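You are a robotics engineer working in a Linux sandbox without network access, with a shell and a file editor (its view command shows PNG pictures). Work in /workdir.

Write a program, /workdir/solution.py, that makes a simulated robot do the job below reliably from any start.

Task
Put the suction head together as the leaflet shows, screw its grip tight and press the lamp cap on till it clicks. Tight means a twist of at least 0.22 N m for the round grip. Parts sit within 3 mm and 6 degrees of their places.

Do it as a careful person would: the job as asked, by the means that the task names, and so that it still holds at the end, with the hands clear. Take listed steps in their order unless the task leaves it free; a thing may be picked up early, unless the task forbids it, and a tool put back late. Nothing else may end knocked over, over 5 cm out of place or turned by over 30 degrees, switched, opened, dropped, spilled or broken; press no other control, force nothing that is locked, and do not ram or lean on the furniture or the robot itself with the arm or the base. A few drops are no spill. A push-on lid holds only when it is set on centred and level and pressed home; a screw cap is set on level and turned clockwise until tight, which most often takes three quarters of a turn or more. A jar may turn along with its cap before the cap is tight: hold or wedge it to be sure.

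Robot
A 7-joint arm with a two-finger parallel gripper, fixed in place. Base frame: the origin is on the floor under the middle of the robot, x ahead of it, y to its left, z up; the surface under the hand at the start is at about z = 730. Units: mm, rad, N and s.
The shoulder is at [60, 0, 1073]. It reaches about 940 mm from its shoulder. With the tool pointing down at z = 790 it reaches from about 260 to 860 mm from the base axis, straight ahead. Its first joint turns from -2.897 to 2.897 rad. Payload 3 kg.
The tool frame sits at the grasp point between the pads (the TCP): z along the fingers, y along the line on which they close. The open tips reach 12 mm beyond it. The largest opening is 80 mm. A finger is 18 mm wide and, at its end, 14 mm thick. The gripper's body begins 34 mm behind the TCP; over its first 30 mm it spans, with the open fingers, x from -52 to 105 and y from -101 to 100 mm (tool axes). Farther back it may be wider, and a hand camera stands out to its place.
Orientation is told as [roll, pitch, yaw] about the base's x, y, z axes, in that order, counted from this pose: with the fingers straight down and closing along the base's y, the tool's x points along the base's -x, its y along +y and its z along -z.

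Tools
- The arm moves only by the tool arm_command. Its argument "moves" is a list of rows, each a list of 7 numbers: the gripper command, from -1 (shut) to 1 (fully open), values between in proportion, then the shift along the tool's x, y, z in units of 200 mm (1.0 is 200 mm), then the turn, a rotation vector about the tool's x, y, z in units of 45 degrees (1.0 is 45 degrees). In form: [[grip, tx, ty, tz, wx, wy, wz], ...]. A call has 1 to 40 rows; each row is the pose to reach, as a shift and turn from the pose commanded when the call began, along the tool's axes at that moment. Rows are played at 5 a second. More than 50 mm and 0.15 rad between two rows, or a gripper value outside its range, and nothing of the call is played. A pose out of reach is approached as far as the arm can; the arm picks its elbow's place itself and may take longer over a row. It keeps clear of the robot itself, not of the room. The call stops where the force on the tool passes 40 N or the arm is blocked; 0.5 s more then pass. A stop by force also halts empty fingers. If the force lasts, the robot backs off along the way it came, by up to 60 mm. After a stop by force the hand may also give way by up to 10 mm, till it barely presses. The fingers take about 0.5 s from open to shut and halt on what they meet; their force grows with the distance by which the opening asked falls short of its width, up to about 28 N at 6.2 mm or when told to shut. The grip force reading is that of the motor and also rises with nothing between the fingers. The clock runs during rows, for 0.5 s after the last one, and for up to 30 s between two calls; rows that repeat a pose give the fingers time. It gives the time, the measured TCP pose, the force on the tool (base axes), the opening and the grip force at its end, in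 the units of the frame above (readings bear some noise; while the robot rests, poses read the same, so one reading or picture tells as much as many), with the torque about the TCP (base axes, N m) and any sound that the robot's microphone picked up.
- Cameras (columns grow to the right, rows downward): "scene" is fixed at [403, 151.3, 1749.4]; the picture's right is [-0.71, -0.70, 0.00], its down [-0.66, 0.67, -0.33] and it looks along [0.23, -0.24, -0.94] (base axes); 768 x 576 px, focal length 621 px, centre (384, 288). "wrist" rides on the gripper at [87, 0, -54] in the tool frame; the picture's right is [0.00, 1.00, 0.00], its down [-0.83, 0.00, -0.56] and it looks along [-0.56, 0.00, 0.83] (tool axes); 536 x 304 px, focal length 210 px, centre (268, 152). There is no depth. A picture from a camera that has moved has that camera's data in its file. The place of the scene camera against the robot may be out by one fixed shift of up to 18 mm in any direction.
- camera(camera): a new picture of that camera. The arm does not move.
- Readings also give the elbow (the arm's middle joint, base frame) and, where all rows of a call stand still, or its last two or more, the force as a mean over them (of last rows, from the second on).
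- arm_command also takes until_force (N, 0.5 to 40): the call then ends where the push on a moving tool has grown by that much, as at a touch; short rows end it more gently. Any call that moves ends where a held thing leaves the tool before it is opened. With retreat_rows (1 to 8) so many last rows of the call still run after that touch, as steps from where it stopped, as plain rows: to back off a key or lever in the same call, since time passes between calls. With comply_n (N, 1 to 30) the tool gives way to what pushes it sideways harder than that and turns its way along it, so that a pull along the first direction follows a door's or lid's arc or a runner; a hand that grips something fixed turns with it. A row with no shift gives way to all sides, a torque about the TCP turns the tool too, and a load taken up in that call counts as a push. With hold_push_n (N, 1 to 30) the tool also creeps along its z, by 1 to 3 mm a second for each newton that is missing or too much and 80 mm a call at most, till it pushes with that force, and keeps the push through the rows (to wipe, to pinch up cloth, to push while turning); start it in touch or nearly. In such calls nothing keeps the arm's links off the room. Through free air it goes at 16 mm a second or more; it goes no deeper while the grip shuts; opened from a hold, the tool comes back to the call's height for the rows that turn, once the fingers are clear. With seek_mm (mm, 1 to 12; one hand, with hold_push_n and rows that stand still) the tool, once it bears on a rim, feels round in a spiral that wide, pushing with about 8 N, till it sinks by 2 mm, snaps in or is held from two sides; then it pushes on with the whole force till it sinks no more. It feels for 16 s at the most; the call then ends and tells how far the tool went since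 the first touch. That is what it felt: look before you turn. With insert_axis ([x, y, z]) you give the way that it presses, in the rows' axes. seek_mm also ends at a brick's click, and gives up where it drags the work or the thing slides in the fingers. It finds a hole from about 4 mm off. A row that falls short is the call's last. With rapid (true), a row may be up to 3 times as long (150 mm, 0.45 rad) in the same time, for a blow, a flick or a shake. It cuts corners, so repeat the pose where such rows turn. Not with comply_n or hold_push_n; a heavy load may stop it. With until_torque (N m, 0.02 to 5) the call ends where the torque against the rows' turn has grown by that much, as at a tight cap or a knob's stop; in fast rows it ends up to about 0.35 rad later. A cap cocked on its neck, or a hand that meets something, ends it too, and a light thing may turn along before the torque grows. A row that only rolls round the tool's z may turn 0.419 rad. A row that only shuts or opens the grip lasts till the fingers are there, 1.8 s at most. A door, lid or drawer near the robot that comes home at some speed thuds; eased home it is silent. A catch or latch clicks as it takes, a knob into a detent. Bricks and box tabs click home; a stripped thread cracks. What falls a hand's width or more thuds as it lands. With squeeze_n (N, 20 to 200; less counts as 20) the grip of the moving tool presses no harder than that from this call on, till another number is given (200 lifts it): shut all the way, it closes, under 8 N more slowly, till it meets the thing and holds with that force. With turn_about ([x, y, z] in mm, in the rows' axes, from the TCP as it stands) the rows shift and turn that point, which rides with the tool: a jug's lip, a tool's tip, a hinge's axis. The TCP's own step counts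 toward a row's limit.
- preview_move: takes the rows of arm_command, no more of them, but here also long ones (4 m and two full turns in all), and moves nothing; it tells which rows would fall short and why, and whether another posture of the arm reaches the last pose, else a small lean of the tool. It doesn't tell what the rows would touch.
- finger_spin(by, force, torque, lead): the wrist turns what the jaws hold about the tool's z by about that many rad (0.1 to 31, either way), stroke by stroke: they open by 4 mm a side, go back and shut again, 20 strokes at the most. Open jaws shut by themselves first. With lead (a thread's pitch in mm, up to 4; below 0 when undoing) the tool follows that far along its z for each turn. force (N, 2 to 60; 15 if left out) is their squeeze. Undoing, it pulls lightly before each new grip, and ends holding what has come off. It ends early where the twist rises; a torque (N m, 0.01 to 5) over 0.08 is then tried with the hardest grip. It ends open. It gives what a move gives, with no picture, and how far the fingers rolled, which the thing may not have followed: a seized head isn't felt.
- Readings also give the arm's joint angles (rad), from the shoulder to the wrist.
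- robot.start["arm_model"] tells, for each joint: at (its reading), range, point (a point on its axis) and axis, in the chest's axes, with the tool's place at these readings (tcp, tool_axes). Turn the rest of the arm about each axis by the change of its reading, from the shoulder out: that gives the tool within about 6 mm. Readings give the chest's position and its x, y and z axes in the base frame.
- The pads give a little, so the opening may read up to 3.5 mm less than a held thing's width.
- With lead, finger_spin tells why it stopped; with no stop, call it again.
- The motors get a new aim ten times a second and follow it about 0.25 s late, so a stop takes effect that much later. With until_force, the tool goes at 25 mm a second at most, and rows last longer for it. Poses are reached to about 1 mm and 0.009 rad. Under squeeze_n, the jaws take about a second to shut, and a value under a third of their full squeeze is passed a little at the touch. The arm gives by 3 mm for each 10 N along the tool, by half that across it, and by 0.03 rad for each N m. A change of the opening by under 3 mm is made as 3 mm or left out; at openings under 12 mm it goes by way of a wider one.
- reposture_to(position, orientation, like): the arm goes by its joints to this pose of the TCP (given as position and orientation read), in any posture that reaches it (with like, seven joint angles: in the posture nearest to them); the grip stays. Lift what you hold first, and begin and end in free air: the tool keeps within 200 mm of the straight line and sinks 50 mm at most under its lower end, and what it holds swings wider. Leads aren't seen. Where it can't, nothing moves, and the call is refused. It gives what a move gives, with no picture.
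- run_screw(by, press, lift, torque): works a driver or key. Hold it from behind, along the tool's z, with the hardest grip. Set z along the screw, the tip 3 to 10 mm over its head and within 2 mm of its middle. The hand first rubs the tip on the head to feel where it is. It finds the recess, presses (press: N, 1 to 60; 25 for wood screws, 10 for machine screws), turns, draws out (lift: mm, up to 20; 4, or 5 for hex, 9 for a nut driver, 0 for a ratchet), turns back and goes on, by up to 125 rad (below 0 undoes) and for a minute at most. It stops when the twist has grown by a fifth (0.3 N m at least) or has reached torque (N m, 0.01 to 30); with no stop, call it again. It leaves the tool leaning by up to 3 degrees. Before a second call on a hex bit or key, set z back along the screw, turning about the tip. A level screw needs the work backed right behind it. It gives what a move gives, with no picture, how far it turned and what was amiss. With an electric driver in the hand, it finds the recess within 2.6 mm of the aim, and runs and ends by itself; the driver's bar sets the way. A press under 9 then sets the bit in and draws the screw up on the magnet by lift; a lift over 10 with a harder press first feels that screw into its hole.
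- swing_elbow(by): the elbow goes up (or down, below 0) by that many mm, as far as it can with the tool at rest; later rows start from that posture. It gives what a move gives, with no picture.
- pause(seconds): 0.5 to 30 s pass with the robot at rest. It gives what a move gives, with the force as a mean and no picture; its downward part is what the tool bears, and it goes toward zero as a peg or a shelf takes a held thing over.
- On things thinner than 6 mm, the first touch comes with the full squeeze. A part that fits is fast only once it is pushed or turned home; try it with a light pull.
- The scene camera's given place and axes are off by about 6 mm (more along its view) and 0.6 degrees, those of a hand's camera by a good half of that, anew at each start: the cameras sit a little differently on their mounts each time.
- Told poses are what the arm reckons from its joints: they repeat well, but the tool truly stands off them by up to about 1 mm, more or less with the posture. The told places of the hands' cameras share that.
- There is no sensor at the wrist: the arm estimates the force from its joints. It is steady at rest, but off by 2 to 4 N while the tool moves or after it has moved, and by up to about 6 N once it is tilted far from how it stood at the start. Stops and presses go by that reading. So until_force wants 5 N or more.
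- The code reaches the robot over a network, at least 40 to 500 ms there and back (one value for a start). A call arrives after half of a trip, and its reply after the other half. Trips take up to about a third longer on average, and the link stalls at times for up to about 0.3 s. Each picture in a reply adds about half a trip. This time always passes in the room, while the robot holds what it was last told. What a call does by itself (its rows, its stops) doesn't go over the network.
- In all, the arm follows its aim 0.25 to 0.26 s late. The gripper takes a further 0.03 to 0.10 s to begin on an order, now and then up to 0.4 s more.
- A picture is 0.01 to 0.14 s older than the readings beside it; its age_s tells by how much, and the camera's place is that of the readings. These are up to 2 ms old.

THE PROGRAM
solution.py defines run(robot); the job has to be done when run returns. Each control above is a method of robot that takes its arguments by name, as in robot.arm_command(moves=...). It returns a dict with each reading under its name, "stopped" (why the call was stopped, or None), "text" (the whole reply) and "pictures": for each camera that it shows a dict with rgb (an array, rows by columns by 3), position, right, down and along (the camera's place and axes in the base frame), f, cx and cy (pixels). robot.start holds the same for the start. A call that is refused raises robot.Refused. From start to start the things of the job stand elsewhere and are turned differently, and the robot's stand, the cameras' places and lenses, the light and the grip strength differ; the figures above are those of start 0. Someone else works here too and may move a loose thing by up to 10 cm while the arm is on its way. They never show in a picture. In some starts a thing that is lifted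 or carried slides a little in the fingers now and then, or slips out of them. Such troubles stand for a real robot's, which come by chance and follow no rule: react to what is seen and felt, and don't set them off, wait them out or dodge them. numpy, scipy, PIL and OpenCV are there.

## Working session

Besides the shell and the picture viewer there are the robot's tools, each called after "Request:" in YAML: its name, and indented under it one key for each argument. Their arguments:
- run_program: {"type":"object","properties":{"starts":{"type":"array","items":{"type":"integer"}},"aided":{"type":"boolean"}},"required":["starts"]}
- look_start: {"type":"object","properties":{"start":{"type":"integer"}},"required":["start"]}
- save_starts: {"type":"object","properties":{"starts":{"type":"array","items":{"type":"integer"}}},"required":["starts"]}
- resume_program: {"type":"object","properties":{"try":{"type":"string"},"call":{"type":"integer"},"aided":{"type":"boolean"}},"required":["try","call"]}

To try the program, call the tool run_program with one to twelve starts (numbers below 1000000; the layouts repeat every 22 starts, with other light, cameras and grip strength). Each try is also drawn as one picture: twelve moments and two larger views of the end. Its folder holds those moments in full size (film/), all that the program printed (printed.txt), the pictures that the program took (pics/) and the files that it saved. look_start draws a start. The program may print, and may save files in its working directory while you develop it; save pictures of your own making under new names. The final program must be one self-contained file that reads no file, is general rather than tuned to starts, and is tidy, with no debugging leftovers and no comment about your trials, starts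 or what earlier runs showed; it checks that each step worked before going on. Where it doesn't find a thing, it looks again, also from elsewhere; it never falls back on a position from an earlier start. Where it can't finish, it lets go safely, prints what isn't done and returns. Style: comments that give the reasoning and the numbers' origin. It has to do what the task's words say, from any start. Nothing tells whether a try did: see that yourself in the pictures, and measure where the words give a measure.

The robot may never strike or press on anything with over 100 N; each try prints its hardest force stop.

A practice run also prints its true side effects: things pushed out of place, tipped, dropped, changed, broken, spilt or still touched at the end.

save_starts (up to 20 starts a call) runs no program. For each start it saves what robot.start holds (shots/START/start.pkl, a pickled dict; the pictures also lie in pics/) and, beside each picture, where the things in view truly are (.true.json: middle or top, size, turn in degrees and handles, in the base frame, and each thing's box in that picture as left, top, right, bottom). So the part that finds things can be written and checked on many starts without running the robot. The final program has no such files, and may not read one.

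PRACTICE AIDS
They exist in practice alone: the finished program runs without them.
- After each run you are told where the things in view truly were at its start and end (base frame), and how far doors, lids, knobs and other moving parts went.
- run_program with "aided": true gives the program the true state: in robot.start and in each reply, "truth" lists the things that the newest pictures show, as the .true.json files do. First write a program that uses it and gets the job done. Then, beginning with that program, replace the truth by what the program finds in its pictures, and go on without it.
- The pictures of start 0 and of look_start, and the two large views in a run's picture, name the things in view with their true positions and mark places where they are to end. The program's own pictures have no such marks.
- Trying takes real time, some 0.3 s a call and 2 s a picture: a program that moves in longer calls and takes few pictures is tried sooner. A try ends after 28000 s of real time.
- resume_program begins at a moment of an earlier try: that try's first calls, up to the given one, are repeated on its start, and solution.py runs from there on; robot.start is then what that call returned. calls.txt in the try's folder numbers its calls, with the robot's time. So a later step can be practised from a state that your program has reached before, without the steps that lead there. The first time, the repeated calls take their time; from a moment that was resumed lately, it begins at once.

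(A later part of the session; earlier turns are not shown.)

```bash
cd /workdir && cat src/00* src/10_base.py src/20_arm.py 2>/dev/null
```

```text
import collections
import functools
import heapq
import itertools

import cv2
import numpy as np
from scipy.spatial import cKDTree
from scipy.spatial.transform import Rotation


# ----------------------------------------------------------------------------------------------
# Poses are 4 x 4 matrices in the base frame; lengths are in mm.
# ----------------------------------------------------------------------------------------------

UP = np.array([0.0, 0.0, 1.0])
FINGERS_DOWN = np.diag([-1.0, 1.0, -1.0])      # the tool's axes at orientation [0, 0, 0]
SHOULDER = np.array([60.0, 0.0, 1073.0])
RANDOM = np.random.default_rng(0)
rad = np.radians
norm = np.linalg.norm


def pose(place=(0, 0, 0), turn=None):
    out = np.eye(4)
    out[:3, 3] = place
    if turn is not None:
        out[:3, :3] = turn
    return out


def rotation(vector):
    return Rotation.from_rotvec(vector).as_matrix()


def rotvec(matrix):
    return Rotation.from_matrix(matrix[..., :3, :3]).as_rotvec()


def about(axis, angle):
    """The turn by an angle about axis 0, 1 or 2."""
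    return rotation(np.eye(3)[axis] * angle)


def inverse(frame):
    return pose(-frame[:3, :3].T @ frame[:3, 3], frame[:3, :3].T)


def apply(frame, points):
    return np.asarray(points, float) @ frame[:3, :3].T + frame[:3, 3]


def shifted(frame, by):
    return pose(frame[:3, 3] + by, frame[:3, :3])


def at_height(frame, z):
    return pose([*frame[:2, 3], z], frame[:3, :3])


def unit(vectors):
    return vectors / np.maximum(norm(vectors, axis=-1, keepdims=True), 1e-9)


def cross(a, b):
    return np.array([a[1] * b[2] - a[2] * b[1], a[2] * b[0] - a[0] * b[2], a[0] * b[1] - a[1] * b[0]])


def angle_between(a, b):
    return float(np.arccos(np.clip(unit(a) @ unit(b), -1, 1)))


def swing(a, b):
    """The shortest turn that takes direction a to direction b, as a rotation vector."""
    axis = cross(a, b)
    if norm(axis) < 1e-6 and np.dot(a, b) < 0:
        axis = np.cross(a, np.eye(3)[np.argmin(np.abs(a))])
    return unit(axis) * angle_between(a, b)


def heading(frame):
    return float(np.arctan2(frame[1, 0], frame[0, 0]))


def lean(frame):
    return angle_between(frame[:3, 2], UP)


def level(frame):
    """The same pose with its z axis swung upright."""
    return pose(frame[:3, 3], rotation(swing(frame[:3, 2], UP)) @ frame[:3, :3])


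def wrap(angle):
    return (angle + np.pi) % (2 * np.pi) - np.pi


def tool_turn(yaw, tilt=0.0):
    """Fingers down, turned by yaw; a positive tilt raises the camera's side of the hand."""
    return about(2, yaw) @ FINGERS_DOWN @ about(1, tilt)


def azimuth(place):
    return float(np.arctan2(place[1], place[0] - SHOULDER[0]))


def split_turn(tool):
    """A tool's turn as (swing from straight down, yaw).

    The last joint allows yaws from -119 to 209 degrees off the arm's azimuth, so the yaw is
    counted round the middle of that range: blending two of them never winds past a stop.
    """
    tip = swing(-UP, tool[:3, 2])
    flat = rotation(-tip) @ tool[:3, :3] @ FINGERS_DOWN
    middle = azimuth(tool[:3, 3]) + rad(45)
    return tip, middle + wrap(heading(flat) - middle)


def posture(tool):
    """The arm's stretch and its last three joints' angles for a pose, with the elbow straight up.

    From the arm's model: its links span 327 and 393 mm, the forearm's axis dips 12 degrees more
    than its span, and the wrist's centre lies 207 mm behind the TCP and 88 mm off the tool's axis.
    """
    z, flange = tool[:3, 2], tool[:3, 3] - 207 * tool[:3, 2] - SHOULDER
    forearm = flange
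    for _ in range(4):                          # which way that 88 mm points depends on the forearm
        wrist = flange - 88 * unit(forearm - (forearm @ z) * z)
        stretch, out = norm(wrist), unit(wrist * [1, 1, 0])
        bend = np.arccos(min((393 ** 2 + stretch ** 2 - 327 ** 2) / (2 * 393 * stretch), 1))
        slope = np.arcsin(wrist[2] / stretch) - bend - rad(12)
        forearm = np.cos(slope) * out + np.sin(slope) * UP
    elbow_axis, wrist_axis = cross(UP, out), unit(cross(forearm, z))

    def turn(a, b, axis):
        return np.arctan2(cross(a, b) @ axis, a @ b)

    return (stretch, turn(elbow_axis, wrist_axis, forearm), angle_between(forearm, z),
            wrap(turn(wrist_axis, tool[:3, 1], z) + rad(45)))


def strain(tool):
    """How near a pose is to the arm's limits; over 1, it is not tried.

    The arm is straight at 719 mm, and the last joint ends 164 degrees from its middle. Where
    the tool comes in line with the forearm, the other two joints whirl round.
    """
    stretch, roll, bend, twist = posture(tool)
    return max((stretch - 600) / 115, abs(roll) / rad(100), (rad(50) - bend) / rad(38), abs(twist) / rad(158))


def within_reach(tool):
    return strain(tool) < 1


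# ----------------------------------------------------------------------------------------------
# The arm
# ----------------------------------------------------------------------------------------------

class Trouble(Exception):
    """A step did not work out; the text says what was seen or felt."""


class Arm:
    """Moves to absolute poses, by rows that count from the pose last commanded."""

    ROW_MM, ROW_RAD = 46.0, 0.135               # a little under a row's limits of 50 mm, 0.15 rad
    FULL = 80.0                                 # the largest opening
    ASTRAY = 'the arm fell short'

    def __init__(self, robot):
        self.robot = robot
        self.sounds = ''                        # all that was heard since this was last cleared
        self.read(robot.start)
        self.aim, self.home = self.pose.copy(), self.pose.copy()
        self.opening = self.FULL

    def read(self, reply):
        self.reply = reply
        turn = Rotation.from_euler('xyz', reply['orientation']).as_matrix() @ FINGERS_DOWN
        self.pose = pose(reply['position'], turn)
        self.force = np.array(reply['force'], float)
        self.width, self.joints = reply['grip_width'], reply['joint angles']
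        self.sounds += ''.join(line for line in reply['text'].splitlines() if line.startswith('heard'))
        dbg('   heard', reply.get('heard')) if 'heard' in reply['text'] else None
        dbg('   STOP', dbg_text(reply)[:250], self.pose[:3, 3], self.force) if reply['stopped'] and 'asked' not in reply['stopped'] and 'mean' not in reply['text'] else None
        return reply

    def path(self, start, goals, step):
        """Poses one row apart through all goals; each corner is repeated so it is not cut."""
        out = []
        for goal in goals:
            (tip0, yaw0), (tip1, yaw1) = split_turn(start), split_turn(goal)
            shift = goal[:3, 3] - start[:3, 3]
            count = int(np.ceil(max(norm(shift) / step, 1e-6,
                                    np.hypot(norm(tip1 - tip0), yaw1 - yaw0) / self.ROW_RAD)))
            for k in np.arange(1, count + 1) / count:
                turn = rotation(tip0 + k * (tip1 - tip0)) @ tool_turn(yaw0 + k * (yaw1 - yaw0))
                out.append(pose(start[:3, 3] + k * shift, turn))
            out.append(goal)
            start = goal
        return out

    def rows(self, poses):
        grip, turn, out = 2 * np.clip(self.opening, 0, self.FULL) / self.FULL - 1, np.zeros(3), []
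        for step in inverse(self.aim) @ np.array(poses):
            short = rotvec(step)                # past half a turn, the long way round carries on
            turn = min(short, short - 2 * np.pi * unit(short), key=lambda way: norm(way - turn))
            out.append([float(v) for v in (grip, *step[:3, 3] / 200, *turn / rad(45))])
        return out

    def play(self, poses, **options):
        """Plays the poses; returns why the arm stopped short, or None."""
        while poses:
            # A call has 40 rows at most, and a rotation vector is unambiguous under half a turn.
            turned = [norm(rotvec(inverse(self.aim) @ p)) > 2.8 for p in poses[:40]]
            count = turned.index(True) if any(turned) else len(turned)
            reply = self.read(self.robot.arm_command(moves=self.rows(poses[:count]), **options))
            start, self.aim, poses = self.aim, poses[count - 1], poses[count:]
            miss = inverse(self.aim) @ self.pose
            if "lies on the row's line" in reply['text']:
                line = unit((self.aim - start)[:3, 3])
                self.aim = shifted(self.aim, line * (line @ (self.pose - self.aim)[:3, 3]))
                return reply['stopped']
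            short = norm(miss[:3, 3]) > 5 or norm(rotvec(miss)) > 0.04
            if reply['stopped'] or short or 'commanded pose is now' in reply['text']:
                self.aim = self.pose.copy()     # the robot then counts from where it stands
                return reply['stopped'] or self.ASTRAY
        return None

    def move(self, *goals, step=ROW_MM, **options):
        return self.play(self.path(self.aim, goals, step), **options)

    def go(self, *goals, step=ROW_MM):
        """A move through free air, which has to arrive."""
        stopped = self.move(*goals, step=step)
        if stopped == self.ASTRAY and norm((goals[-1] - self.pose)[:3, 3]) < 15:
            stopped = self.move(goals[-1], step=step)       # after a push, the aim was not quite known
        if stopped:
            raise Trouble(stopped)

    def reaches(self, *goals):
        """Asks the robot whether it can get through these poses from where it stands."""
        poses = self.path(self.aim, goals, step=150)
        stride = len(poses) // 20 + 1
        reply = self.robot.preview_move(moves=self.rows(poses[::-stride][::-1]))
        dbg('   preview', reply['text'][:200]) if reply.get('would fall short') else None
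        return not reply.get('would fall short')

    def arrive(self, goal):
        """Moves there as exactly as the motors can: their aim goes in steps of 0.8 mm and 0.009 rad."""
        for _ in range(4):
            self.go(goal)
            miss = inverse(goal) @ self.pose
            if np.abs(miss[:3, 3]).max() < 0.45 and np.abs(rotvec(miss)).max() < 0.0065:
                break
            # Part of the miss is that rounding, so only part of it is put down to the aim.
            self.aim = goal @ pose(0.65 * miss[:3, 3], rotation(0.65 * rotvec(miss)))

    def slide(self, by, **options):
        return self.move(shifted(self.aim, by), **options)

    def sink(self, depth):
        """Goes down till something is met; returns how much of the depth is left.

        The force reading drifts by up to 6 N in motion, so a touch counts when it is felt twice.
        """
        end, left = self.aim[2, 3] - depth, np.inf
        while True:
            stopped = self.move(at_height(self.aim, end), until_force=7)
            before, left = left, self.pose[2, 3] - end
            if not stopped or left < 4 or left > before - 1.5:
                return left

    def seek(self, push):
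        """Feels round for the way in, and then presses down with that force."""
        down = [float(v) for v in -self.aim[2, :3]]
        self.play([self.aim] * 3, hold_push_n=push, seek_mm=3, insert_axis=down)
        self.aim = self.pose.copy()

    def spin(self, **options):
        """Turns what the jaws hold, stroke by stroke; returns why that stopped, or None."""
        stopped = self.read(self.robot.finger_spin(**options))['stopped']
        self.aim, self.opening = self.pose.copy(), self.width
        return stopped

    def reposture(self):
        """At the pose in which the arm began, takes up the posture that it had there."""
        start = self.robot.start
        self.read(self.robot.reposture_to(position=list(start['position']), like=list(start['joint angles']),
                                          orientation=list(start['orientation'])))
        self.aim = self.pose.copy()

    def set_jaws(self, opening, **options):
        self.opening = opening
        return self.play([self.aim] * 2, **options)

    def picture(self, camera):
        self.read(self.robot.pause(seconds=0.5))        # after a move the tool creeps on by up to 1 mm
        return self.robot.camera(camera=camera)['pictures'][camera]
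```

```bash
cd /workdir && cat src/25_colours.py src/30_shapes.py src/35_models.py
```

```text
# ----------------------------------------------------------------------------------------------
# Colours. Pictures are first scaled so that the board reads BOARD_RGB, which takes out the
# camera's cast. A colour is then one or more spans of ln(G/R), ln(B/G) and ln(brightness).
# ----------------------------------------------------------------------------------------------

BOARD_RGB = np.array([62.0, 84.0, 90.0])
ANY = (-9, 9)
NEUTRAL = (-0.09, 0.14), (-0.15, 0.1)
COLOURS = dict(
    white=[(*NEUTRAL, (3.7, 9))],
    grey=[(*NEUTRAL, (3.8, 9))],
    dark=[(*NEUTRAL, (0, 4.35))],
    ribs=[(*NEUTRAL, (0, 4.7))],
    metal=[(*NEUTRAL, ANY)],
    red=[((-9, -0.42), (-0.28, 0.2), ANY)],
    blue=[((0.25, 9), (0.19, 9), ANY)],
    yellow=[((-0.26, 0.1), (-9, -0.52), ANY)],
    orange=[((-0.8, -0.28), (-9, -0.5), ANY)],
    # Glossy parts also mirror the wood under them, and they go pale in the lamp's glare.
    green=[((0.53, 9), (-9, -0.1), ANY), ((0.1, 9), (-9, -0.31), ANY), ((0.1, 9), (-9, -0.06), (4.7, 9))],
    copper=[((-0.8, -0.32), (-0.8, -0.2), ANY), ((-0.8, -0.1), (-0.9, -0.4), (5.0, 9))],
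    board=[((0.16, 0.42), (-0.06, 0.18), ANY)],
    table=[((-0.3, -0.08), (-0.46, -0.2), ANY), ((0.3, 0.55), (-0.34, -0.14), ANY)])    # wood, mat
COLOUR = {name: index for index, name in enumerate(COLOURS)}
GREYS = slice(0, 5)
SOFTNESS = 0.05, 0.05, 0.2                      # about twice the grain of each measure


def colour_scores(image):
    """For each colour and pixel: from 1, well inside the colour's spans, to -1, well outside."""
    image = np.maximum(image, 0) + 5            # the 5 calms the grain of dark pixels
    logs = np.log(image)
    measures = logs[..., 1] - logs[..., 0], logs[..., 2] - logs[..., 1], np.log(image.mean(-1))

    def depth_in(spans):
        return np.min([np.minimum(m - low, high - m) / soft
                       for m, (low, high), soft in zip(measures, spans, SOFTNESS)], 0)

    scores = np.array([np.max([depth_in(spans) for spans in choices], 0)
                       for choices in COLOURS.values()], np.float32).clip(-1, 1)
    scores[COLOUR['metal']] = scores[COLOUR['metal']].clip(-0.3, 1)     # it mirrors anything
    return scores


# ----------------------------------------------------------------------------------------------
# Shapes: every thing is a few rods and boxes in its own frame, with the origin under its middle.
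# ----------------------------------------------------------------------------------------------

def spread(low, high, gap):
    """Middles of equal steps of about that gap, and the step's length."""
    count = max(1, int(round((high - low) / gap)))
    return low + (np.arange(count) + 0.5) * (high - low) / count, (high - low) / count


def slab(origin, rays, low, high):
    """Where rays enter and leave the space between two planes, as multiples of the rays."""
    rays = np.where(np.abs(rays) < 1e-9, 1e-9, rays)
    a, b = (low - origin) / rays, (high - origin) / rays
    return np.minimum(a, b), np.maximum(a, b)


class Rod:
    """An upright cylinder. One of no height is a mark on a face, such as a hole's mouth."""

    def __init__(self, radius, z0, z1, colour, x=0.0, top=None):
        self.radius, self.colour, self.top = radius, colour, top or colour
        self.flat = z1 == z0
        z0, z1 = (z0 - 0.1, z1 + 0.1) if self.flat else (z0, z1)
        self.axis = np.array([x, 0.0, 0.0])
        self.low, self.high = np.array([x - radius, -radius, z0]), np.array([x + radius, radius, z1])

    def ring(self, count):
        angles = (np.arange(count) + 0.5) * 2 * np.pi / count
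        return np.stack([np.cos(angles), np.sin(angles), 0 * angles], 1)

    def corners(self):
        return np.vstack([self.axis + self.radius * self.ring(16) + z * UP
                          for z in (self.low[2], self.high[2])])

    def faces(self, gap):
        """Yields (points, normals, area for each point, colour)."""
        out = self.ring(max(6, int(2 * np.pi * self.radius / gap)))
        heights, step = spread(self.low[2], self.high[2], gap)
        for z in [] if self.flat else heights:
            yield (self.axis + self.radius * out + z * UP, out,
                   2 * np.pi * self.radius * step / len(out), self.colour)
        radii, step = spread(0, self.radius, gap)
        for r in radii:
            out = self.ring(max(3, int(2 * np.pi * r / gap)))
            for z, side, colour in ((self.low[2], -1, self.colour), (self.high[2], 1, self.top)):
                yield (self.axis + r * out + z * UP, 0 * out + side * UP,
                       2 * np.pi * r * step / len(out), colour)

    def edges(self, eye, gap):
        """Yields (points, tangents) of the rims and of the outline as seen from the eye."""
        out = self.ring(max(20, int(2 * np.pi * self.radius / gap)))
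        lower = max(self.low[2], 1.5)           # every part's foot has a chamfer of that height
        for z in [(self.low[2] + self.high[2]) / 2] if self.flat else [lower, self.high[2]]:
            yield self.axis + self.radius * out + z * UP, np.cross(UP, out)
        away = eye[:2] - self.axis[:2]
        if not self.flat and norm(away) > 1.5 * self.radius:
            heights = spread(lower, self.high[2], gap)[0][:, None] * UP
            for side in (1, -1):
                angle = np.arctan2(away[1], away[0]) + side * np.arccos(self.radius / norm(away))
                foot = self.axis + self.radius * np.array([np.cos(angle), np.sin(angle), 0])
                yield foot + heights, 0 * heights + UP

    def distance(self, points):
        out = np.stack([norm(points[..., :2] - self.axis[:2], axis=-1) - self.radius,
                        np.maximum(self.low[2] - points[..., 2], points[..., 2] - self.high[2])], -1)
        return norm(np.maximum(out, 0), axis=-1) + np.minimum(out.max(-1), 0)

    def crossing(self, origin, rays):
        enter, leave = slab(origin[2], rays[:, 2], self.low[2], self.high[2])
        o, d = origin[:2] - self.axis[:2], rays[:, :2]
        a, b = (d * d).sum(1) + 1e-12, d @ o
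        root = np.sqrt(np.maximum(b * b - a * (o @ o - self.radius ** 2), 0))
        return np.maximum(enter, (-b - root) / a), np.minimum(leave, (-b + root) / a)


class Box:
    """A box given by its spans along x, y and z. One of no height is a mark on a face."""

    def __init__(self, xs, ys, zs, colour):
        self.colour = colour
        self.flat = zs[0] == zs[1]
        spans = np.sort([xs, ys, np.add(zs, (-0.1, 0.1)) if self.flat else zs], axis=1).astype(float)
        self.low, self.high = spans[:, 0], spans[:, 1]

    def corners(self):
        return np.array(list(itertools.product(*zip(self.low, self.high))))

    def grid(self, gap, fixed):
        """Points over the axes that are not fixed, and the measure that each stands for."""
        spans = [([fixed[k]], 1) if k in fixed else spread(self.low[k], self.high[k], gap)
                 for k in range(3)]
        points = np.stack(np.meshgrid(*[s[0] for s in spans]), -1).reshape(-1, 3)
        return points, np.prod([s[1] for s in spans])

    def faces(self, gap):
        for k in [2] if self.flat else range(3):
            for side, bound in ((-1, self.low), (1, self.high)):
                points, area = self.grid(gap, {k: bound[k]})
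                yield points, 0 * points + side * np.eye(3)[k], area, self.colour

    def edges(self, eye, gap):
        for k in range(2 if self.flat else 3):
            i, j = [n for n in range(3) if n != k]
            bounds = [(self.low[n], self.high[n]) for n in (i, j)]
            if self.flat:
                bounds[1] = [np.mean(bounds[1])]
            for a, b in itertools.product(*bounds):
                points = self.grid(gap, {i: a, j: b})[0]
                yield points, 0 * points + np.eye(3)[k]

    def distance(self, points):
        out = np.maximum(self.low - points, points - self.high)
        return norm(np.maximum(out, 0), axis=-1) + np.minimum(out.max(-1), 0)

    def crossing(self, origin, rays):
        enter, leave = slab(origin, rays, self.low, self.high)
        return enter.max(1), leave.min(1)


class Plate(Box):
    """A box whose outline has its two top corners rounded by 6 mm."""

    def edges(self, eye, gap):
        for points, tangents in super().edges(eye, gap):
            out = points - np.clip(points, self.low + [0, 6, 0], self.high - [0, 6, 6])
            corner = (np.abs(out[:, 1:]) > 0).all(1)
            points[corner] += 6 * unit(out[corner]) - out[corner]
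            keep = ~corner | (tangents[:, 0] == 0)
            tangents[corner] = np.cross([1, 0, 0], unit(out[corner]))
            yield points[keep], tangents[keep]


class Shape:
    def __init__(self, *solids):
        self.solids = solids
        self.corners = np.vstack([s.corners() for s in solids])
        self.low, self.high = self.corners.min(0), self.corners.max(0)
        self.middle, self.reach = (self.low + self.high) / 2, norm(self.high - self.low) / 2
        self.round = all(isinstance(s, Rod) for s in solids)
        self.colours = {s.colour for s in solids}
        self.skins = {}

    def skin(self, gap):
        """Points on the outer surface with their normals, areas and colours."""
        if gap not in self.skins:
            rows = [(p, n, np.full(len(p), a), np.full(len(p), COLOUR[c]))
                    for s in self.solids for p, n, a, c in s.faces(gap)]
            points, normals, areas, colours = (np.concatenate(r) for r in zip(*rows))
            outer = self.distance(points + 0.05 * normals) > 0
            self.skins[gap] = points[outer], normals[outer], areas[outer], colours[outer]
        return self.skins[gap]

    def crust(self):
        """Points all over the surface and close together on the edges, to test for clashes."""
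        rims = [points for solid in self.solids for points, _ in solid.edges(solid.low + 99 * UP, 3 + self.reach // 120)]
        return np.vstack([self.skin(7 + self.reach // 60)[0], *rims])

    def distance(self, points):
        return np.min([s.distance(points) for s in self.solids], axis=0)

    def resting_up(self, up):
        """Of the directions that point up when the shape lies on a side, the one nearest to this."""
        if self.round:
            return unit(up * ([0, 0, 1] if abs(up[2]) > 0.7 else [1, 1, 0]))
        return unit(up * (np.abs(up) == np.abs(up).max()))

    def hides(self, eye, points):
        """Which points have a solid between them and the eye (both in the shape's frame)."""
        rays = points - eye
        slack = 0.8 / norm(rays, axis=1)        # a point on the surface does not hide itself
        hidden = np.zeros(len(points), bool)
        for solid in self.solids:
            if not solid.flat:
                enter, leave = solid.crossing(eye, rays)
                hidden |= np.minimum(leave, 1) - np.maximum(enter, 0) > slack
        return hidden

    def edges(self, eye, gap):
        """The edges that show from the eye: points and tangents."""
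        rows = [edge for solid in self.solids for edge in solid.edges(eye, gap)]
        points, tangents = (np.vstack(r) for r in zip(*rows))
        shown = ~self.hides(eye, points)
        return points[shown], tangents[shown]


class Thing:
    """A shape at a place."""

    def __init__(self, shape, frame, kind=None):
        self.shape, self.frame, self.kind = shape, frame, kind

    def at(self, frame):
        return Thing(self.shape, frame, self.kind)

    @property
    def middle(self):
        return apply(self.frame, self.shape.middle)

    @property
    def top(self):
        return apply(self.frame, self.shape.corners)[:, 2].max()

    @property
    def bottom(self):
        return apply(self.frame, self.shape.corners)[:, 2].min()

    def distance(self, points):
        return self.shape.distance(apply(inverse(self.frame), points))


def hidden(eye, points, things):
    """Which points lie behind one of the things, as seen from the eye."""
    out = np.zeros(len(points), bool)
    rays = unit(points - eye)
    for thing in things:
        if (norm(np.cross(rays, thing.middle - eye), axis=1) < thing.shape.reach).any():
            back = inverse(thing.frame)
            out |= thing.shape.hides(apply(back, eye), apply(back, points))
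    return out


# ----------------------------------------------------------------------------------------------
# The kit, measured in the hand camera's pictures
# ----------------------------------------------------------------------------------------------

TABLE_Z, BOARD_Z = 730.0, 738.0

# The chassis: x runs from the cup's end to the cells' end, z counts from the board.
DECK, LEDGE, POST_TOP = 32.0, 24.0, 110.0
CUP_X, MOUNT_X, POST_X, PANEL_X = -87.0, -41.0, -12.8, 118.0
CELL_XS = [8.0 + 21.0 * k for k in range(5)]
PEG_X = 75.0

SHAPES = dict(
    chassis=Shape(
        Box((-145, 145), (-55, 55), (0, 7), 'dark'),
        Box((-126, 126), (-33, 33), (7, LEDGE), 'grey'),
        Box((-112, 112), (-25, 25), (LEDGE, DECK), 'grey'),
        Rod(4, DECK, POST_TOP, 'metal', x=POST_X),
        Rod(21.4, DECK, DECK, 'dark', x=CUP_X), Rod(19.4, DECK, DECK, 'dark', x=MOUNT_X),
        *[Rod(9.3, DECK, DECK, 'dark', x=x) for x in CELL_XS],
        *[Box((s * 113.7, s * 122.4), (-29.5, 29.5), (LEDGE, LEDGE), 'dark') for s in (1, -1)]),
    cover=Shape(
        Box((-112.4, 112.4), (-29, 29), (0, 67.8), 'grey'), Rod(5.1, 67.8, 67.8, 'dark', x=POST_X),
        Rod(4, 67.8, 72.5, 'grey', x=PEG_X), Rod(2.7, 75, 75, 'grey', x=PEG_X),
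        *[Box((x - 100, x - 97), (-16, 16), (67.8, 67.8), 'dark') for x in range(0, 41, 8)]),
    panel=Shape(Plate((-3.7, 3.7), (-29, 29), (0, 85), 'orange')),
    cup=Shape(Rod(21, 0, 42, 'blue'), Rod(18, 42, 42, 'blue')),
    mount=Shape(Rod(19, 0, 28, 'red'), Rod(15.5, 28, 28, 'red')),
    impeller=Shape(Rod(20, 0, 13.2, 'yellow'), *[Rod(r, 13.2, 13.2, 'yellow') for r in (3.6, 18.2)]),
    bar=Shape(Box((-56, 56), (-13.3, 13.3), (0, 13), 'dark'),
              Box((-48.5, 48.5), (-4.2, 4.2), (13, 13), 'copper')),
    cell=Shape(Rod(9, 0, 63.6, 'green'), Rod(3.9, 63.6, 65.2, 'grey')),
    cap=Shape(Rod(7.9, 0, 12.8, 'green'), Rod(4.5, 0, 0, 'green')),
    grip=Shape(Rod(20.6, 0, 6.8, 'orange'), Rod(18.1, 6.8, 47.2, 'ribs'), Rod(18.1, 47.2, 52.2, 'grey')),
    filter=Shape(Rod(16.5, 0, 44.5, 'white'), Rod(17.3, 44.5, 55, 'dark')),
    motor=Shape(Rod(14.9, 0, 38, 'metal', top='grey'), Rod(2.9, 38, 55, 'metal')))


# The loose parts, in the order in which they are looked for (large and plain ones first): how
# many there are, and the colour that gives each away.
KIT = dict(cover=(1, 'grey'), panel=(2, 'orange'), cup=(1, 'blue'), mount=(1, 'red'),
           impeller=(1, 'yellow'), bar=(1, 'copper'), cell=(5, 'green'), cap=(1, 'green'),
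           grip=(1, 'orange'), filter=(1, 'white'), motor=(1, 'grey'))

# What is fixed on and round the board, in the frame that the chassis has at the start.
BOARD_MIDDLE, BOARD_HALF = np.array([0.0, 20.0]), np.array([420.0, 160.0])
WORK_LOW, WORK_HIGH = np.array([-560.0, -370.0]), np.array([540.0, 330.0])     # where parts may be
FIXTURES = dict(
    rack=(Shape(Box((-112, 112), (-15, 15), (0, 16), 'white')), pose([286, 20, 0])),
    stand=(Shape(Box((-41, 41), (-36, 36), (0, 14), 'white')), pose([-240, 112.5, 0])),
    label=(Shape(Box((-56, 56), (-12, 12), (-1, 0), 'white')), pose([0, -128, 0])))
PANEL_SLOTS = [(-270, 112.5, 0), (-210, 112.5, 0)]                             # in the stand
# The leaflet leans back by 30 degrees on a wedge, of which only the foot and the side walls matter.
# It stands about 210 mm behind the chassis; its place along the board varies.
LEAFLET = Shape(Box((-211, 211), (0, 305), (-0.5, 0), 'white')), pose([0, 0, 5], about(0, rad(60)))
WEDGE = Shape(Box((-211, 211), (0, 190), (0, 3), 'grey'),
              *[Box((x - 1, x + 1), (y, 155), (1.73 * (y - 40), 1.73 * y), 'grey')
                for x in (-210, 210) for y in (40, 80, 120)])

# Where the jaws may take each part: the span of its height, and the turns (degrees) of the line
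# of closing from the part's y axis, each with the width that the jaws then meet.
HOLDS = dict(
    cup=((2, 42), {0: 42}), mount=((2, 28), {0: 38}), motor=((2, 38), {0: 30}),
    filter=((44.5, 55), {0: 35}), impeller=((0, 13), {0: 40}), cell=((2, 63.5), {0: 18}),
    grip=((8, 52), {0: 36}), cap=((0, 13), {0: 16}), bar=((0, 13), {0: 27, 180: 27}),
    cover=((40, 68), {0: 58, 180: 58}), panel=((45, 80), {90: 8, 270: 8, 0: 58, 180: 58}))

# The leaflet's steps: the part, its place along the chassis, the heights of its foot when it is
# home and when it first meets its seat (felt by lowering it), and the part that it goes into,
# if that is not the chassis.
Step = collections.namedtuple('Step', 'kind x home mouth host', defaults=[None])
STEPS = [Step('mount', MOUNT_X, 13.5, DECK), Step('cup', CUP_X, 13.5, DECK),
         Step('motor', MOUNT_X, 17, 42, 'mount'), Step('filter', CUP_X, 17, 56, 'cup'),
         Step('impeller', MOUNT_X, 56, 73, 'motor'),
         *[Step('cell', x, 13.7, DECK) for x in CELL_XS], Step('bar', CELL_XS[2], 73.2, 79),
         Step('panel', -PANEL_X, 10, LEDGE), Step('panel', PANEL_X, 10, LEDGE),
         Step('cover', 0, 24.3, 95), Step('grip', POST_X, 92, POST_TOP),
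         Step('cap', PEG_X, 92, 99, 'cover')]
THREAD, PITCH = 4.8, 1.25                       # the grip rests this far up on its M8 thread
TIGHT = 0.22                                    # N m, from the task

# The hand in the tool frame: its palm widens in steps toward the wrist; beside it are a plug's
# box and, on a stalk, the camera, which sits at EYE and looks along GAZE.
PALM = Shape(
    *[Box((-x, x), (-102, 102), zs, 'white')
      for x, zs in ((19.5, (-34, -44)), (22, (-44, -54)), (27, (-54, -88)), (33, (-88, -107)))],
    Rod(48, -260, -107, 'white'), Box((-52, -20), (-18, 18), (-44, -80), 'dark'),
    Box((66, 105), (-22, 22), (-34, -76), 'dark'), Box((52, 75), (-15, 15), (-56, -85), 'dark'),
    Box((25, 52), (-15, 15), (-72, -98), 'dark'))
EYE, GAZE = np.array([87.0, 0.0, -54.0]), unit(np.array([-0.562, 0.0, 0.827]))
CAMERA = pose(EYE, np.stack([[0, 1, 0], np.cross(GAZE, [0, 1, 0]), GAZE], 1))
PAD_HALF, PAD_BACK, PAD_TIP = 9.0, -5.0, 12.0


@functools.lru_cache
def hand(opening):
    return Shape(*fingers(opening).solids, *PALM.solids)


@functools.lru_cache
def fingers(opening):
    """Both cranked fingers in the tool frame: pad, two steps of the crank, and root."""
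    steps = [(PAD_HALF, 0, 14, PAD_BACK, PAD_TIP), (10, 7, 21, -13, -5),
             (11, 12, 28, -24, -13), (12, 4, 28, -36, -24)]
    return Shape(*[Box((-x, x), (s * (opening / 2 + y0), s * (opening / 2 + y1)), (z0, z1), 'dark')
                   for x, y0, y1, z0, z1 in steps for s in (1, -1)])
```

```bash
cd /workdir && cat src/40_fit.py src/50_find.py
```

```text
# ----------------------------------------------------------------------------------------------
# Pictures, and the exact fit of a shape to their edges
# ----------------------------------------------------------------------------------------------

class View:
    """A picture with its camera's pose, whose axes point right, down and along the view."""

    def __init__(self, picture, frame, hand=None, gain=1.0):
        self.frame = frame
        self.focal = picture['f']
        self.centre = np.array([picture['cx'], picture['cy']]) - 0.5
        self.image = cv2.GaussianBlur((picture['rgb'] * gain).astype(np.float32), (0, 0), 0.7)
        self.size = np.array(self.image.shape[1::-1])
        self.hand = hand                        # the fingers, which show in the hand camera

    def colours(self):
        return colour_scores(self.image)

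    @property
    def eye(self):
        return self.frame[:3, 3]

    def project(self, points):
        local = (points - self.eye) @ self.frame[:3, :3]
        return self.centre + self.focal * local[..., :2] / np.maximum(local[..., 2:], 1.0)

    def rays(self, pixels):
        flat = (pixels - self.centre) / self.focal
        return np.concatenate([flat, np.ones_like(flat[..., :1])], -1) @ self.frame[:3, :3].T

    def shows(self, pixels, border=0):
        return ((pixels >= border) & (pixels <= self.size - 1 - border)).all(-1)

    def sample(self, pixels):
        if not len(pixels):
            return np.zeros(pixels.shape[:2] + (3,))
        pixels = pixels.astype(np.float32)
        return cv2.remap(self.image, pixels[..., 0], pixels[..., 1], cv2.INTER_CUBIC,
                         borderMode=cv2.BORDER_REPLICATE)

    def sees(self, points, things):
        """Which points are in the picture, and neither behind a thing nor behind the fingers."""
        seen = self.shows(self.project(points), 3)
        seen[seen] = ~hidden(self.eye, points[seen], [*things, self.hand] if self.hand else things)
        return seen

    def shows_well(self, thing, others):
        corners = apply(thing.frame, thing.shape.corners)
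        return norm(thing.middle - self.eye) < 330 and self.sees(corners, others).mean() > 0.75


class Edges:
    """The picture's nearest clear edges at some pixels, looked for across the given directions."""

    def __init__(self, view, pixels, along, search):
        self.along, self.across = along, along[:, ::-1] * [1, -1]
        # The change of colour over one pixel, in quarter-pixel steps across each edge.
        steps = np.arange(-search - 0.75, search + 0.76, 0.25)
        line = pixels[:, None] + steps[:, None] * self.across[:, None]
        colours = sum(view.sample(line + k * along[:, None]) for k in (-1, 0, 1)) / 3
        change, steps = norm(colours[:, 4:] - colours[:, :-4], axis=2), steps[3:-3]
        left, here, right = change[:, :-2], change[:, 1:-1], change[:, 2:]
        peaks = here * ((here >= left) & (here > right))
        pick = np.arange(len(pixels)), (np.sqrt(peaks) * np.exp(-(steps / search) ** 2)).argmax(1)
        bend = np.minimum(left[pick] - 2 * here[pick] + right[pick], -1e-6)
        between = np.clip((left[pick] - right[pick]) / bend / 2, -0.5, 0.5)
        self.offset, self.strength, self.profile = steps[pick[1]] + 0.25 * between, peaks[pick], here
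        self.pixels = pixels + self.offset[:, None] * self.across

    def weights(self, scale):
        """Faint edges (grain gives up to 3 grey levels a pixel) and far ones count for little."""
        return np.clip((self.strength - 2.5) / 5, 0, 1) / (1 + (self.offset / scale) ** 2) ** 2


class EdgeMatch(Edges):
    """The edges of a thing in one view, or only its rims (those that run across the picture)."""

    def __init__(self, view, thing, others, search, rims=False):
        depth = max(norm(thing.middle - view.eye), 60)
        gap = max(2.5 * depth / view.focal, thing.shape.reach / 40)
        points, tangents = thing.shape.edges(apply(inverse(thing.frame), view.eye), gap)
        points, tangents = apply(thing.frame, points), tangents @ thing.frame[:3, :3].T
        pixels = view.project(points)
        along = view.project(points + 0.1 * tangents) - pixels
        keep = view.sees(points, others) & (norm(along, axis=1) > 0.02 * view.focal / depth)
        if rims:
            keep &= np.abs(unit(along)[:, 0]) > 0.45
        super().__init__(view, pixels[keep], unit(along[keep]), search)
        self.points = points[keep]
        # How far an edge moves across itself in the picture for each mm that its point moves.
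        local = (self.points - view.eye) @ view.frame[:3, :3]
        inward = -(self.across * local[:, :2]).sum(1, keepdims=True) / local[:, 2:]
        self.slope = np.hstack([self.across, inward]) * view.focal / local[:, 2:] @ view.frame[:3, :3].T

    def rows(self, pivot):
        """The offsets' change with a shift of the thing and with its turn about the pivot."""
        return np.hstack([self.slope, np.cross(self.points - pivot, self.slope)])


class Landmarks:
    """The clear edges of a held part. It rides with the camera, so they stay put unless it slides.

    The sides of a round part are left out: they mirror the room, and a slide hardly moves them.
    """

    def __init__(self, view, part):
        match = EdgeMatch(view, part, [], 1.5, rims=part.shape.round)
        clear = match.weights(1.5) > 0.5
        self.pixels, self.along = match.pixels[clear], match.along[clear]

    def persist(self, view):
        """Some fade against a new background, but a swivel takes all those far from the pads."""
        if len(self.pixels) < 6:
            return False
        kept = Edges(view, self.pixels, self.along, 1.5).weights(1.0) > 0.3
        rows = self.pixels[:, 1]
        upper, rims = rows < (rows.min() + rows.max()) / 2, np.abs(self.along[:, 0]) > 0.45
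        shares = [kept[group].mean() for group in (upper, ~upper, upper & rims, ~upper & rims) if group.sum() > 5]
        dbg('   marks', kept.mean(), shares, len(kept))
        return kept.mean() > 0.5 and min(shares, default=1) > 0.2


def nudged(frame, steps, pivot):
    """The frame after a shift and a turn about the pivot (six numbers), or after each of many."""
    turns = rotation(steps[..., 3:])
    out = np.tile(np.eye(4), steps.shape[:-1] + (1, 1))
    out[..., :3, :3] = turns @ frame[:3, :3]
    out[..., :3, 3] = pivot + turns @ (frame[:3, 3] - pivot) + steps[..., :3]
    return out


def best_of(score, spread, rounds, count):
    """Random search for six numbers round zero, narrowing on the best eighth of each round."""
    centre = np.zeros(6)
    for _ in range(rounds):
        tries = centre + spread * RANDOM.normal(size=(count, 6)) * (np.arange(count) > 0)[:, None]
        best = tries[np.argsort(-score(tries))[:count // 8]]
        centre, spread = best.mean(0), 0.3 * spread + 0.7 * best.std(0)
    return centre


def fit_edges(thing, views, others, slack, axes=np.eye(3), pivot=None, wide=0, rims=False):
    """Moves a thing onto its edges in the views.

    slack: how far it may plausibly be from where it is now, as three shifts (mm) along the
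    axes and three turns (degrees) about them, through the pivot. Zero holds it fast.
    wide: first search so many pixels for the pose that has most edges, not the nearest ones.
    """
    pivot = thing.middle if pivot is None else pivot
    basis = np.kron(np.eye(2), axes) * np.r_[slack[:3], rad(slack[3:])]
    moved, amount = thing, np.zeros(6)
    for search in [wide, wide] * bool(wide) + [2.5, 2, 1.5, 1.5]:
        matches = [EdgeMatch(view, moved, others, search, rims) for view in views]
        rows = np.vstack([m.rows(pivot + (basis @ amount)[:3]) for m in matches]) @ basis
        if search == wide:
            profiles = np.sqrt(np.minimum(np.vstack([m.profile for m in matches]), 20))

            def score(tries):
                at = (4 * (tries @ rows.T + search) + 0.5).clip(0, 8 * search).astype(int)
                return profiles[np.arange(len(rows)), at].sum(1) - ((amount + tries) ** 2).sum(1)

            amount = amount + best_of(score, 1.0, rounds=7, count=400)
        else:
            offsets = np.concatenate([m.offset for m in matches])
            weighted = rows.T * np.concatenate([m.weights(0.7 * search) for m in matches])
            amount = amount + np.linalg.solve(weighted @ rows + np.eye(6), weighted @ offsets - amount)
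        moved = thing.at(nudged(thing.frame, basis @ amount, pivot))
    return moved


def edge_support(thing, views, others, rims=False):
    """For each edge point that should show, from 0 to 1: whether the pictures have it there."""
    return np.concatenate([EdgeMatch(view, thing, others, 1.5, rims).weights(1.2) for view in views])


def agreement(thing, views, others, rims=False):
    """The share of its edges that the pictures have: 0.55 to 0.9 when right, about 0.2 by chance."""
    support = edge_support(thing, views, others, rims)
    return support.sum() / (len(support) + 3)


# ----------------------------------------------------------------------------------------------
# Finding things: a pose is good where the shape's skin falls on its own colours in every view.
# ----------------------------------------------------------------------------------------------

def silhouette(view, thing, rim):
    mask = np.zeros(view.size[::-1], np.uint8)
    for solid in thing.shape.solids:
        corners = view.project(apply(thing.frame, solid.corners()))
        outline = cv2.convexHull(corners.clip(-2e4, 2e4).round().astype(np.int32))
        cv2.fillConvexPoly(mask, outline, 1)
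        cv2.polylines(mask, [outline], True, 1, rim)
    return mask > 0


class Evidence:
    """The colours of some views, without what the fingers and the known things explain."""

    def __init__(self, views, known):
        self.views, self.known = views, []
        self.maps = [view.colours.copy() for view in views]
        for view, scores in zip(views, self.maps):
            # The floor and the walls are grey too, so greys count only over the table.
            table = (scores[[COLOUR['board'], COLOUR['table']]].max(0) > 0).astype(np.uint8)
            table = cv2.findNonZero(cv2.erode(table, np.ones((7, 7))))
            if table is not None:
                scores[GREYS] *= cv2.fillConvexPoly(np.zeros_like(scores[0]), cv2.convexHull(table), 1)
            scores[:, silhouette(view, view.hand, 7)] = 0
        for thing in known:
            self.explain(thing)

    def explain(self, thing):
        """Blanks a thing out; in front of a grey one, other colours still tell of something else."""
        self.known.append(thing)
        plain = thing.kind != 'leaflet' and all(COLOUR[c] < GREYS.stop for c in thing.shape.colours)
        for view, scores in zip(self.views, self.maps):
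            mask = silhouette(view, thing, 3)
            scores[:, mask] = np.maximum(scores[:, mask], 0) * plain
            scores[GREYS, mask] = 0

    def score(self, shape, frames, coarse=1):
        """For each frame: the skin's pixels on its colours less those off them, and all its pixels."""
        points, normals, areas, colours = shape.skin(coarse * max(3, round(shape.reach / 8)))
        points, frames = (points - shape.middle).astype(np.float32), frames @ pose(shape.middle)
        total, seen = np.zeros(len(frames)), np.zeros(len(frames))
        for view, scores in zip(self.views, self.maps):
            local = (inverse(view.frame) @ frames).astype(np.float32)
            near = view.shows(view.project(frames[:, :3, 3]), -view.focal * shape.reach / 100)
            near &= norm(local[:, :3, 3], axis=1) < 650     # farther off, a cell is under 6 pixels wide
            turns, shifts = local[near, :3, :3], local[near, :3, 3]
            x, y, depth = (turns[:, k] @ points.T + shifts[:, k:k + 1] for k in range(3))
            eyes = -np.einsum('nij,ni->nj', turns, shifts)
            facing = (eyes @ normals.T - (normals * points).sum(1)) / norm(eyes, axis=1, keepdims=True)
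            column, row = ((view.focal * v / np.maximum(depth, 1) + c + 0.5).astype(int)
                           for v, c in zip((x, y), view.centre))
            inside = (column > 0) & (column < view.size[0]) & (row > 0) & (row < view.size[1])
            pixels = inside * np.maximum(facing, 0) * areas * (view.focal / np.maximum(depth, 60)) ** 2
            votes = pixels * scores[colours, row * inside, column * inside]
            total[near] += votes.sum(1)
            seen[near] += np.abs(votes).sum(1)
        return total, seen

    def settle(self, thing, spread, rounds=4, count=60):
        """Random search round a pose; spread: three shifts (mm) and three turns (degrees)."""
        step = best_of(lambda steps: self.score(thing.shape, nudged(thing.frame, steps, thing.middle))[0],
                       np.r_[spread[:3], rad(spread[3:])], rounds, count)
        return thing.at(nudged(thing.frame, step, thing.middle))

    def rays_on(self, colour, count):
        """Eyes and directions of rays through unexplained pixels of a colour, picked at random."""
        eyes, rays = [], []
        for view, scores in zip(self.views, self.maps):
            patches = cv2.erode((scores[colour] > 0.3).astype(np.uint8), np.ones((3, 3)))
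            pixels = np.argwhere(patches)[:, ::-1].astype(float)
            eyes.append(np.tile(view.eye, (len(pixels), 1)))
            rays.append(view.rays(pixels))
        eyes, rays = np.vstack(eyes), np.vstack(rays)
        downward = np.flatnonzero(rays[:, 2] < -0.3)
        pick = RANDOM.choice(downward, count) if len(downward) else downward
        return eyes[pick], rays[pick]


class Bench:
    """The board with its fixtures, and the table under it."""

    def __init__(self, frame):
        self.frame = frame
        self.fixtures = [Thing(shape, frame @ place, kind) for kind, (shape, place) in FIXTURES.items()]
        self.leaflet = []                       # the sheet and its wedge, once they are found

    def add_leaflet(self, views):
        shape, place = LEAFLET
        slides = np.array([self.frame @ pose([u, 210, TABLE_Z - BOARD_Z]) @ place for u in range(-200, 300, 4)])
        rough = Thing(shape, slides[Evidence(views, []).score(shape, slides)[0].argmax()], 'leaflet')
        leaflet = fit_edges(rough, views, [], (5, 4, 0, 0, 0, 1), self.frame[:3, :3], wide=6)
        dbg('leaflet', inverse(self.frame) @ leaflet.frame @ inverse(place), agreement(leaflet, views, []))
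        self.leaflet = [leaflet, Thing(WEDGE, leaflet.frame @ inverse(place), 'wedge')]

    def local(self, points):
        return apply(inverse(self.frame), points)

    def beyond_board(self, points):
        return (np.abs(self.local(points)[..., :2] - BOARD_MIDDLE) - BOARD_HALF).max(-1)

    def floor(self, points):
        return self.frame[2, 3] + np.where(self.beyond_board(points) > 0, TABLE_Z - BOARD_Z, 0)

    def within(self, points):
        flat = self.local(points)[..., :2]
        return ((flat > WORK_LOW) & (flat < WORK_HIGH)).all(-1)

    def resting(self, thing):
        """The thing laid flat on the side that is most nearly down, on the board or the table."""
        turn = thing.frame[:3, :3]
        up = thing.shape.resting_up(turn[2])
        flat = thing.at(nudged(thing.frame, np.r_[0, 0, 0, swing(turn @ up, UP)], thing.middle))
        return flat.at(shifted(flat.frame, (self.floor(flat.middle) - flat.bottom) * UP))


def guesses(kind, side, evidence, bench, aloft, count=6000):
    """Poses with one side down, each putting a point of the skin on a pixel of its colour.

    They rest on the bench or, if aloft, are up to 10 cm over it and next to a known thing.
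    """
    shape, key = SHAPES[kind], COLOUR[KIT[kind][1]]
    points, normals, _, colours = shape.skin(3.0)
    points, normals = points[colours == key] @ side.T, normals[colours == key] @ side.T
    eyes, rays = evidence.rays_on(key, count)
    spins = rotation(RANDOM.uniform(0, 2 * np.pi, (count, 1)) * UP)[:len(eyes)]
    tries = RANDOM.integers(len(points), size=(len(eyes), 4))       # take one that faces the eye
    facing = -np.einsum('nij,nkj,ni->nk', spins, normals[tries], rays)
    offsets = np.einsum('nij,nj->ni', spins, points[tries[np.arange(len(eyes)), facing.argmax(1)]])
    frames = np.tile(np.eye(4), (len(eyes), 1, 1))
    frames[:, :3, :3] = spins @ side
    lift = aloft * 100 * RANDOM.uniform(size=len(eyes)) ** 2 - (shape.corners @ side[2]).min()
    floor = BOARD_Z
    for _ in range(2):
        reach = (floor + lift + offsets[:, 2] - eyes[:, 2]) / rays[:, 2]
        frames[:, :3, 3] = eyes + reach[:, None] * rays - offsets
        middles = (frames @ [*shape.middle, 1])[:, :3]
        floor = bench.floor(middles)
    keep = bench.within(middles)
    if aloft:
        keep &= np.any([thing.distance(middles) < shape.reach for thing in evidence.known], 0)
    return frames[keep]


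def rough_places(kind, evidence, bench, hints, aloft):
    """The few best places by colour for each side that may be down, best first, with their scores."""
    shape = SHAPES[kind]
    tips = range(0, 181, 30 if aloft else 90)
    sides = [about(1, rad(tip)) for tip in tips] + [about(0, rad(tip)) for tip in tips[1:-1] if not shape.round]
    spread = (3, 3, 3, 8, 8, 8) if aloft else (3, 3, 0.3, 0, 0, 8)
    found = [Thing(shape, frame, kind) for frame in hints]
    for side in sides:
        frames = guesses(kind, side, evidence, bench, aloft)
        frames = frames[np.argsort(-evidence.score(shape, frames, coarse=3)[0])[:500]]
        middles, totals = (frames @ [*shape.middle, 1])[:, :3], evidence.score(shape, frames)[0]
        for _ in range(2 if aloft else 3 if shape.round else 6):
            if np.any(totals > -np.inf):
                best = totals.argmax()
                found.append(evidence.settle(Thing(shape, frames[best], kind), spread, rounds=4 + 2 * aloft))
                axes = [2] if shape.round else [0, 1]
                alike = (np.abs((frames * frames[best])[:, :3, axes].sum(1)) > 0.9).all(1)
                totals[alike & (norm(middles - middles[best], axis=1) < 15)] = -np.inf
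    totals, seen = evidence.score(shape, np.reshape([thing.frame for thing in found], (-1, 4, 4)))
    return [(totals[n], found[n]) for n in np.argsort(-totals) if totals[n] > 0.3 * seen[n] > 0]


def pin_down(roughs, evidence, bench, aloft):
    """The exact pose of a part from rough ones: either end first, flat or leaning on something.

    Edges that are there count for a pose and missing ones against it; colours count a little.
    Parts are set out upright and flat, so any other pose has to fit better to be believed.
    """
    def rated(thing, slack):
        thing = fit_edges(thing, evidence.views, evidence.known, slack, wide=5)
        value = ((edge_support(thing, evidence.views, evidence.known) - 0.3).sum()
                 + evidence.score(thing.shape, thing.frame[None])[0][0] / 25)
        return value + 0.1 * abs(value) * (lean(thing.frame) < rad(45)), thing

    def half_turned(thing, axis):
        return thing.at(nudged(thing.frame, np.r_[0, 0, 0, np.pi * thing.frame[:3, axis]], thing.middle))

    free = 2, 2, 2, 8, 8, 3
    ways = [rough if aloft else bench.resting(rough) for rough in roughs]
    ways += [half_turned(way, 0) for way in ways if lean(way.frame) > rad(45)]
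    ways += [half_turned(way, 2) for way in ways if way.kind == 'cover']
    ways = sorted((rated(way, free if aloft else (2, 2, 0.5, 0, 0, 4)) for way in ways), key=lambda way: -way[0])
    for _, way in ways[:2]:
        way = evidence.settle(way, (3, 3, 3, 10, 10, 3))
        for _ in range(2):
            value, way = rated(way, free)
        if aloft or angle_between(way.frame[:3, 2], bench.resting(way).frame[:3, 2]) > rad(4):
            ways.append((value - 0.15 * abs(value) * (not aloft), way))
    return max(ways, key=lambda way: way[0])[1]


def find(kind, evidence, bench, hints, aloft=False):
    """The best place for a part of that kind among what is unexplained, and how well it agrees."""
    places = rough_places(kind, evidence, bench, hints, aloft)
    for _ in range(3):
        if not places:
            break
        total, first = places[0]
        here = [item for item in places if norm((item[1].middle - first.middle)[:2]) < first.shape.reach]
        places = [item for item in places if not any(item is other for other in here)]
        sides = {tuple(np.round(thing.frame[2, 2:3] if thing.shape.round else thing.frame[2, :3])): thing
                 for score, thing in here[::-1] if score > 0.6 * total}
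        thing = pin_down(sides.values(), evidence, bench, aloft)
        share = agreement(thing, evidence.views, evidence.known)
        dbg('  find', 'aloft' * aloft, thing, total, share)
        if share > (0.5 if aloft else 0.35):
            return thing, share
    return None, 0


def find_board(picture):
    """The board's pose in the scene camera's picture, good to 30 mm, or None."""
    axes = np.stack([picture['right'], picture['down'], picture['along']], 1)
    view = View(picture, pose(picture['position'], axes))
    xs, ys = np.meshgrid(np.arange(-200, 1200, 4.0), np.arange(-1000, 1200, 4.0))
    pixels = view.project(np.stack([xs, ys, 0 * xs + BOARD_Z], -1))
    teal = (colour_scores(view.sample(pixels))[COLOUR['board']] > -0.2) & view.shows(pixels)
    teal = cv2.morphologyEx(teal.astype(np.uint8), cv2.MORPH_OPEN, np.ones((5, 5)))
    _, labels, stats, _ = cv2.connectedComponentsWithStats(teal)
    teal = (teal > 0) & (stats[labels, cv2.CC_STAT_AREA] > 300)     # the arm may cut it in pieces
    if not teal.any():
        return None
    middle, size, angle = cv2.minAreaRect(np.stack([xs[teal], ys[teal]], 1).astype(np.float32))
    turn = about(2, rad(angle + 90 * (size[0] < size[1])))
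    if turn[:2, 1] @ middle < 0:                # its y axis points away from the robot
        turn = turn @ about(2, np.pi)
    dbg('board', middle, size, angle)
    whole = np.abs(np.sort(size)[::-1] - 2 * BOARD_HALF).max() < 100
    return pose([*middle, BOARD_Z], turn) @ pose([*-BOARD_MIDDLE, 0]) if whole else None


def white_balance(image):
    """The gains that bring the board in this picture to BOARD_RGB."""
    return BOARD_RGB / np.median(image[colour_scores(image)[COLOUR['board']] > -0.5], 0)


def calibrate(chassis, views):
    """Finds the chassis and the hand camera's pose in the tool frame together, from several sides."""
    # Each view by itself sees the chassis shifted by the mount's error, which turns with the hand.
    rough = Evidence(views, []).settle(chassis, (15, 15, 0, 0, 0, 1), rounds=6, count=80)
    alone = [fit_edges(rough, [view], [], (6, 6, 4, 0, 0, 1), wide=14).frame for view in views]
    rows = np.vstack([np.hstack([np.eye(3), -view.frame[:3, :3]]) for view in views])
    seen = np.concatenate([frame[:3, 3] for frame in alone]) - np.tile([0, 0, BOARD_Z], len(views))
    step = np.linalg.solve(rows.T @ rows + np.diag([0, 0, 10, 0.01, 0.01, 0.01]), rows.T @ seen)
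    chassis.frame = pose(step[:3] + BOARD_Z * UP, alone[0][:3, :3])
    mount = inverse(views[0].hand.frame) @ views[0].frame @ pose(step[3:])
    firmness = np.diag(np.r_[[1e-3] * 3, 1e9, 1e9, 1, [1e-2] * 3, [1e3] * 3])   # the chassis is level
    for search in (3, 3, 2, 2, 1.5, 1.5):
        normal, right = firmness.copy(), np.zeros(12)
        for view in views:
            view.frame = view.hand.frame @ mount
            match = EdgeMatch(view, chassis, [], search)
            own = -match.rows(view.eye) @ np.kron(np.eye(2), view.frame[:3, :3])
            rows = np.hstack([match.rows(chassis.middle), own])
            weighted = rows.T * match.weights(0.7 * search)
            normal, right = normal + weighted @ rows, right + weighted @ match.offset
        step = np.linalg.solve(normal, right)
        chassis.frame = nudged(chassis.frame, step[:6], chassis.middle)
        mount = mount @ pose(step[6:9], rotation(step[9:]))
    for view in views:
        view.frame = view.hand.frame @ mount
    return mount
```

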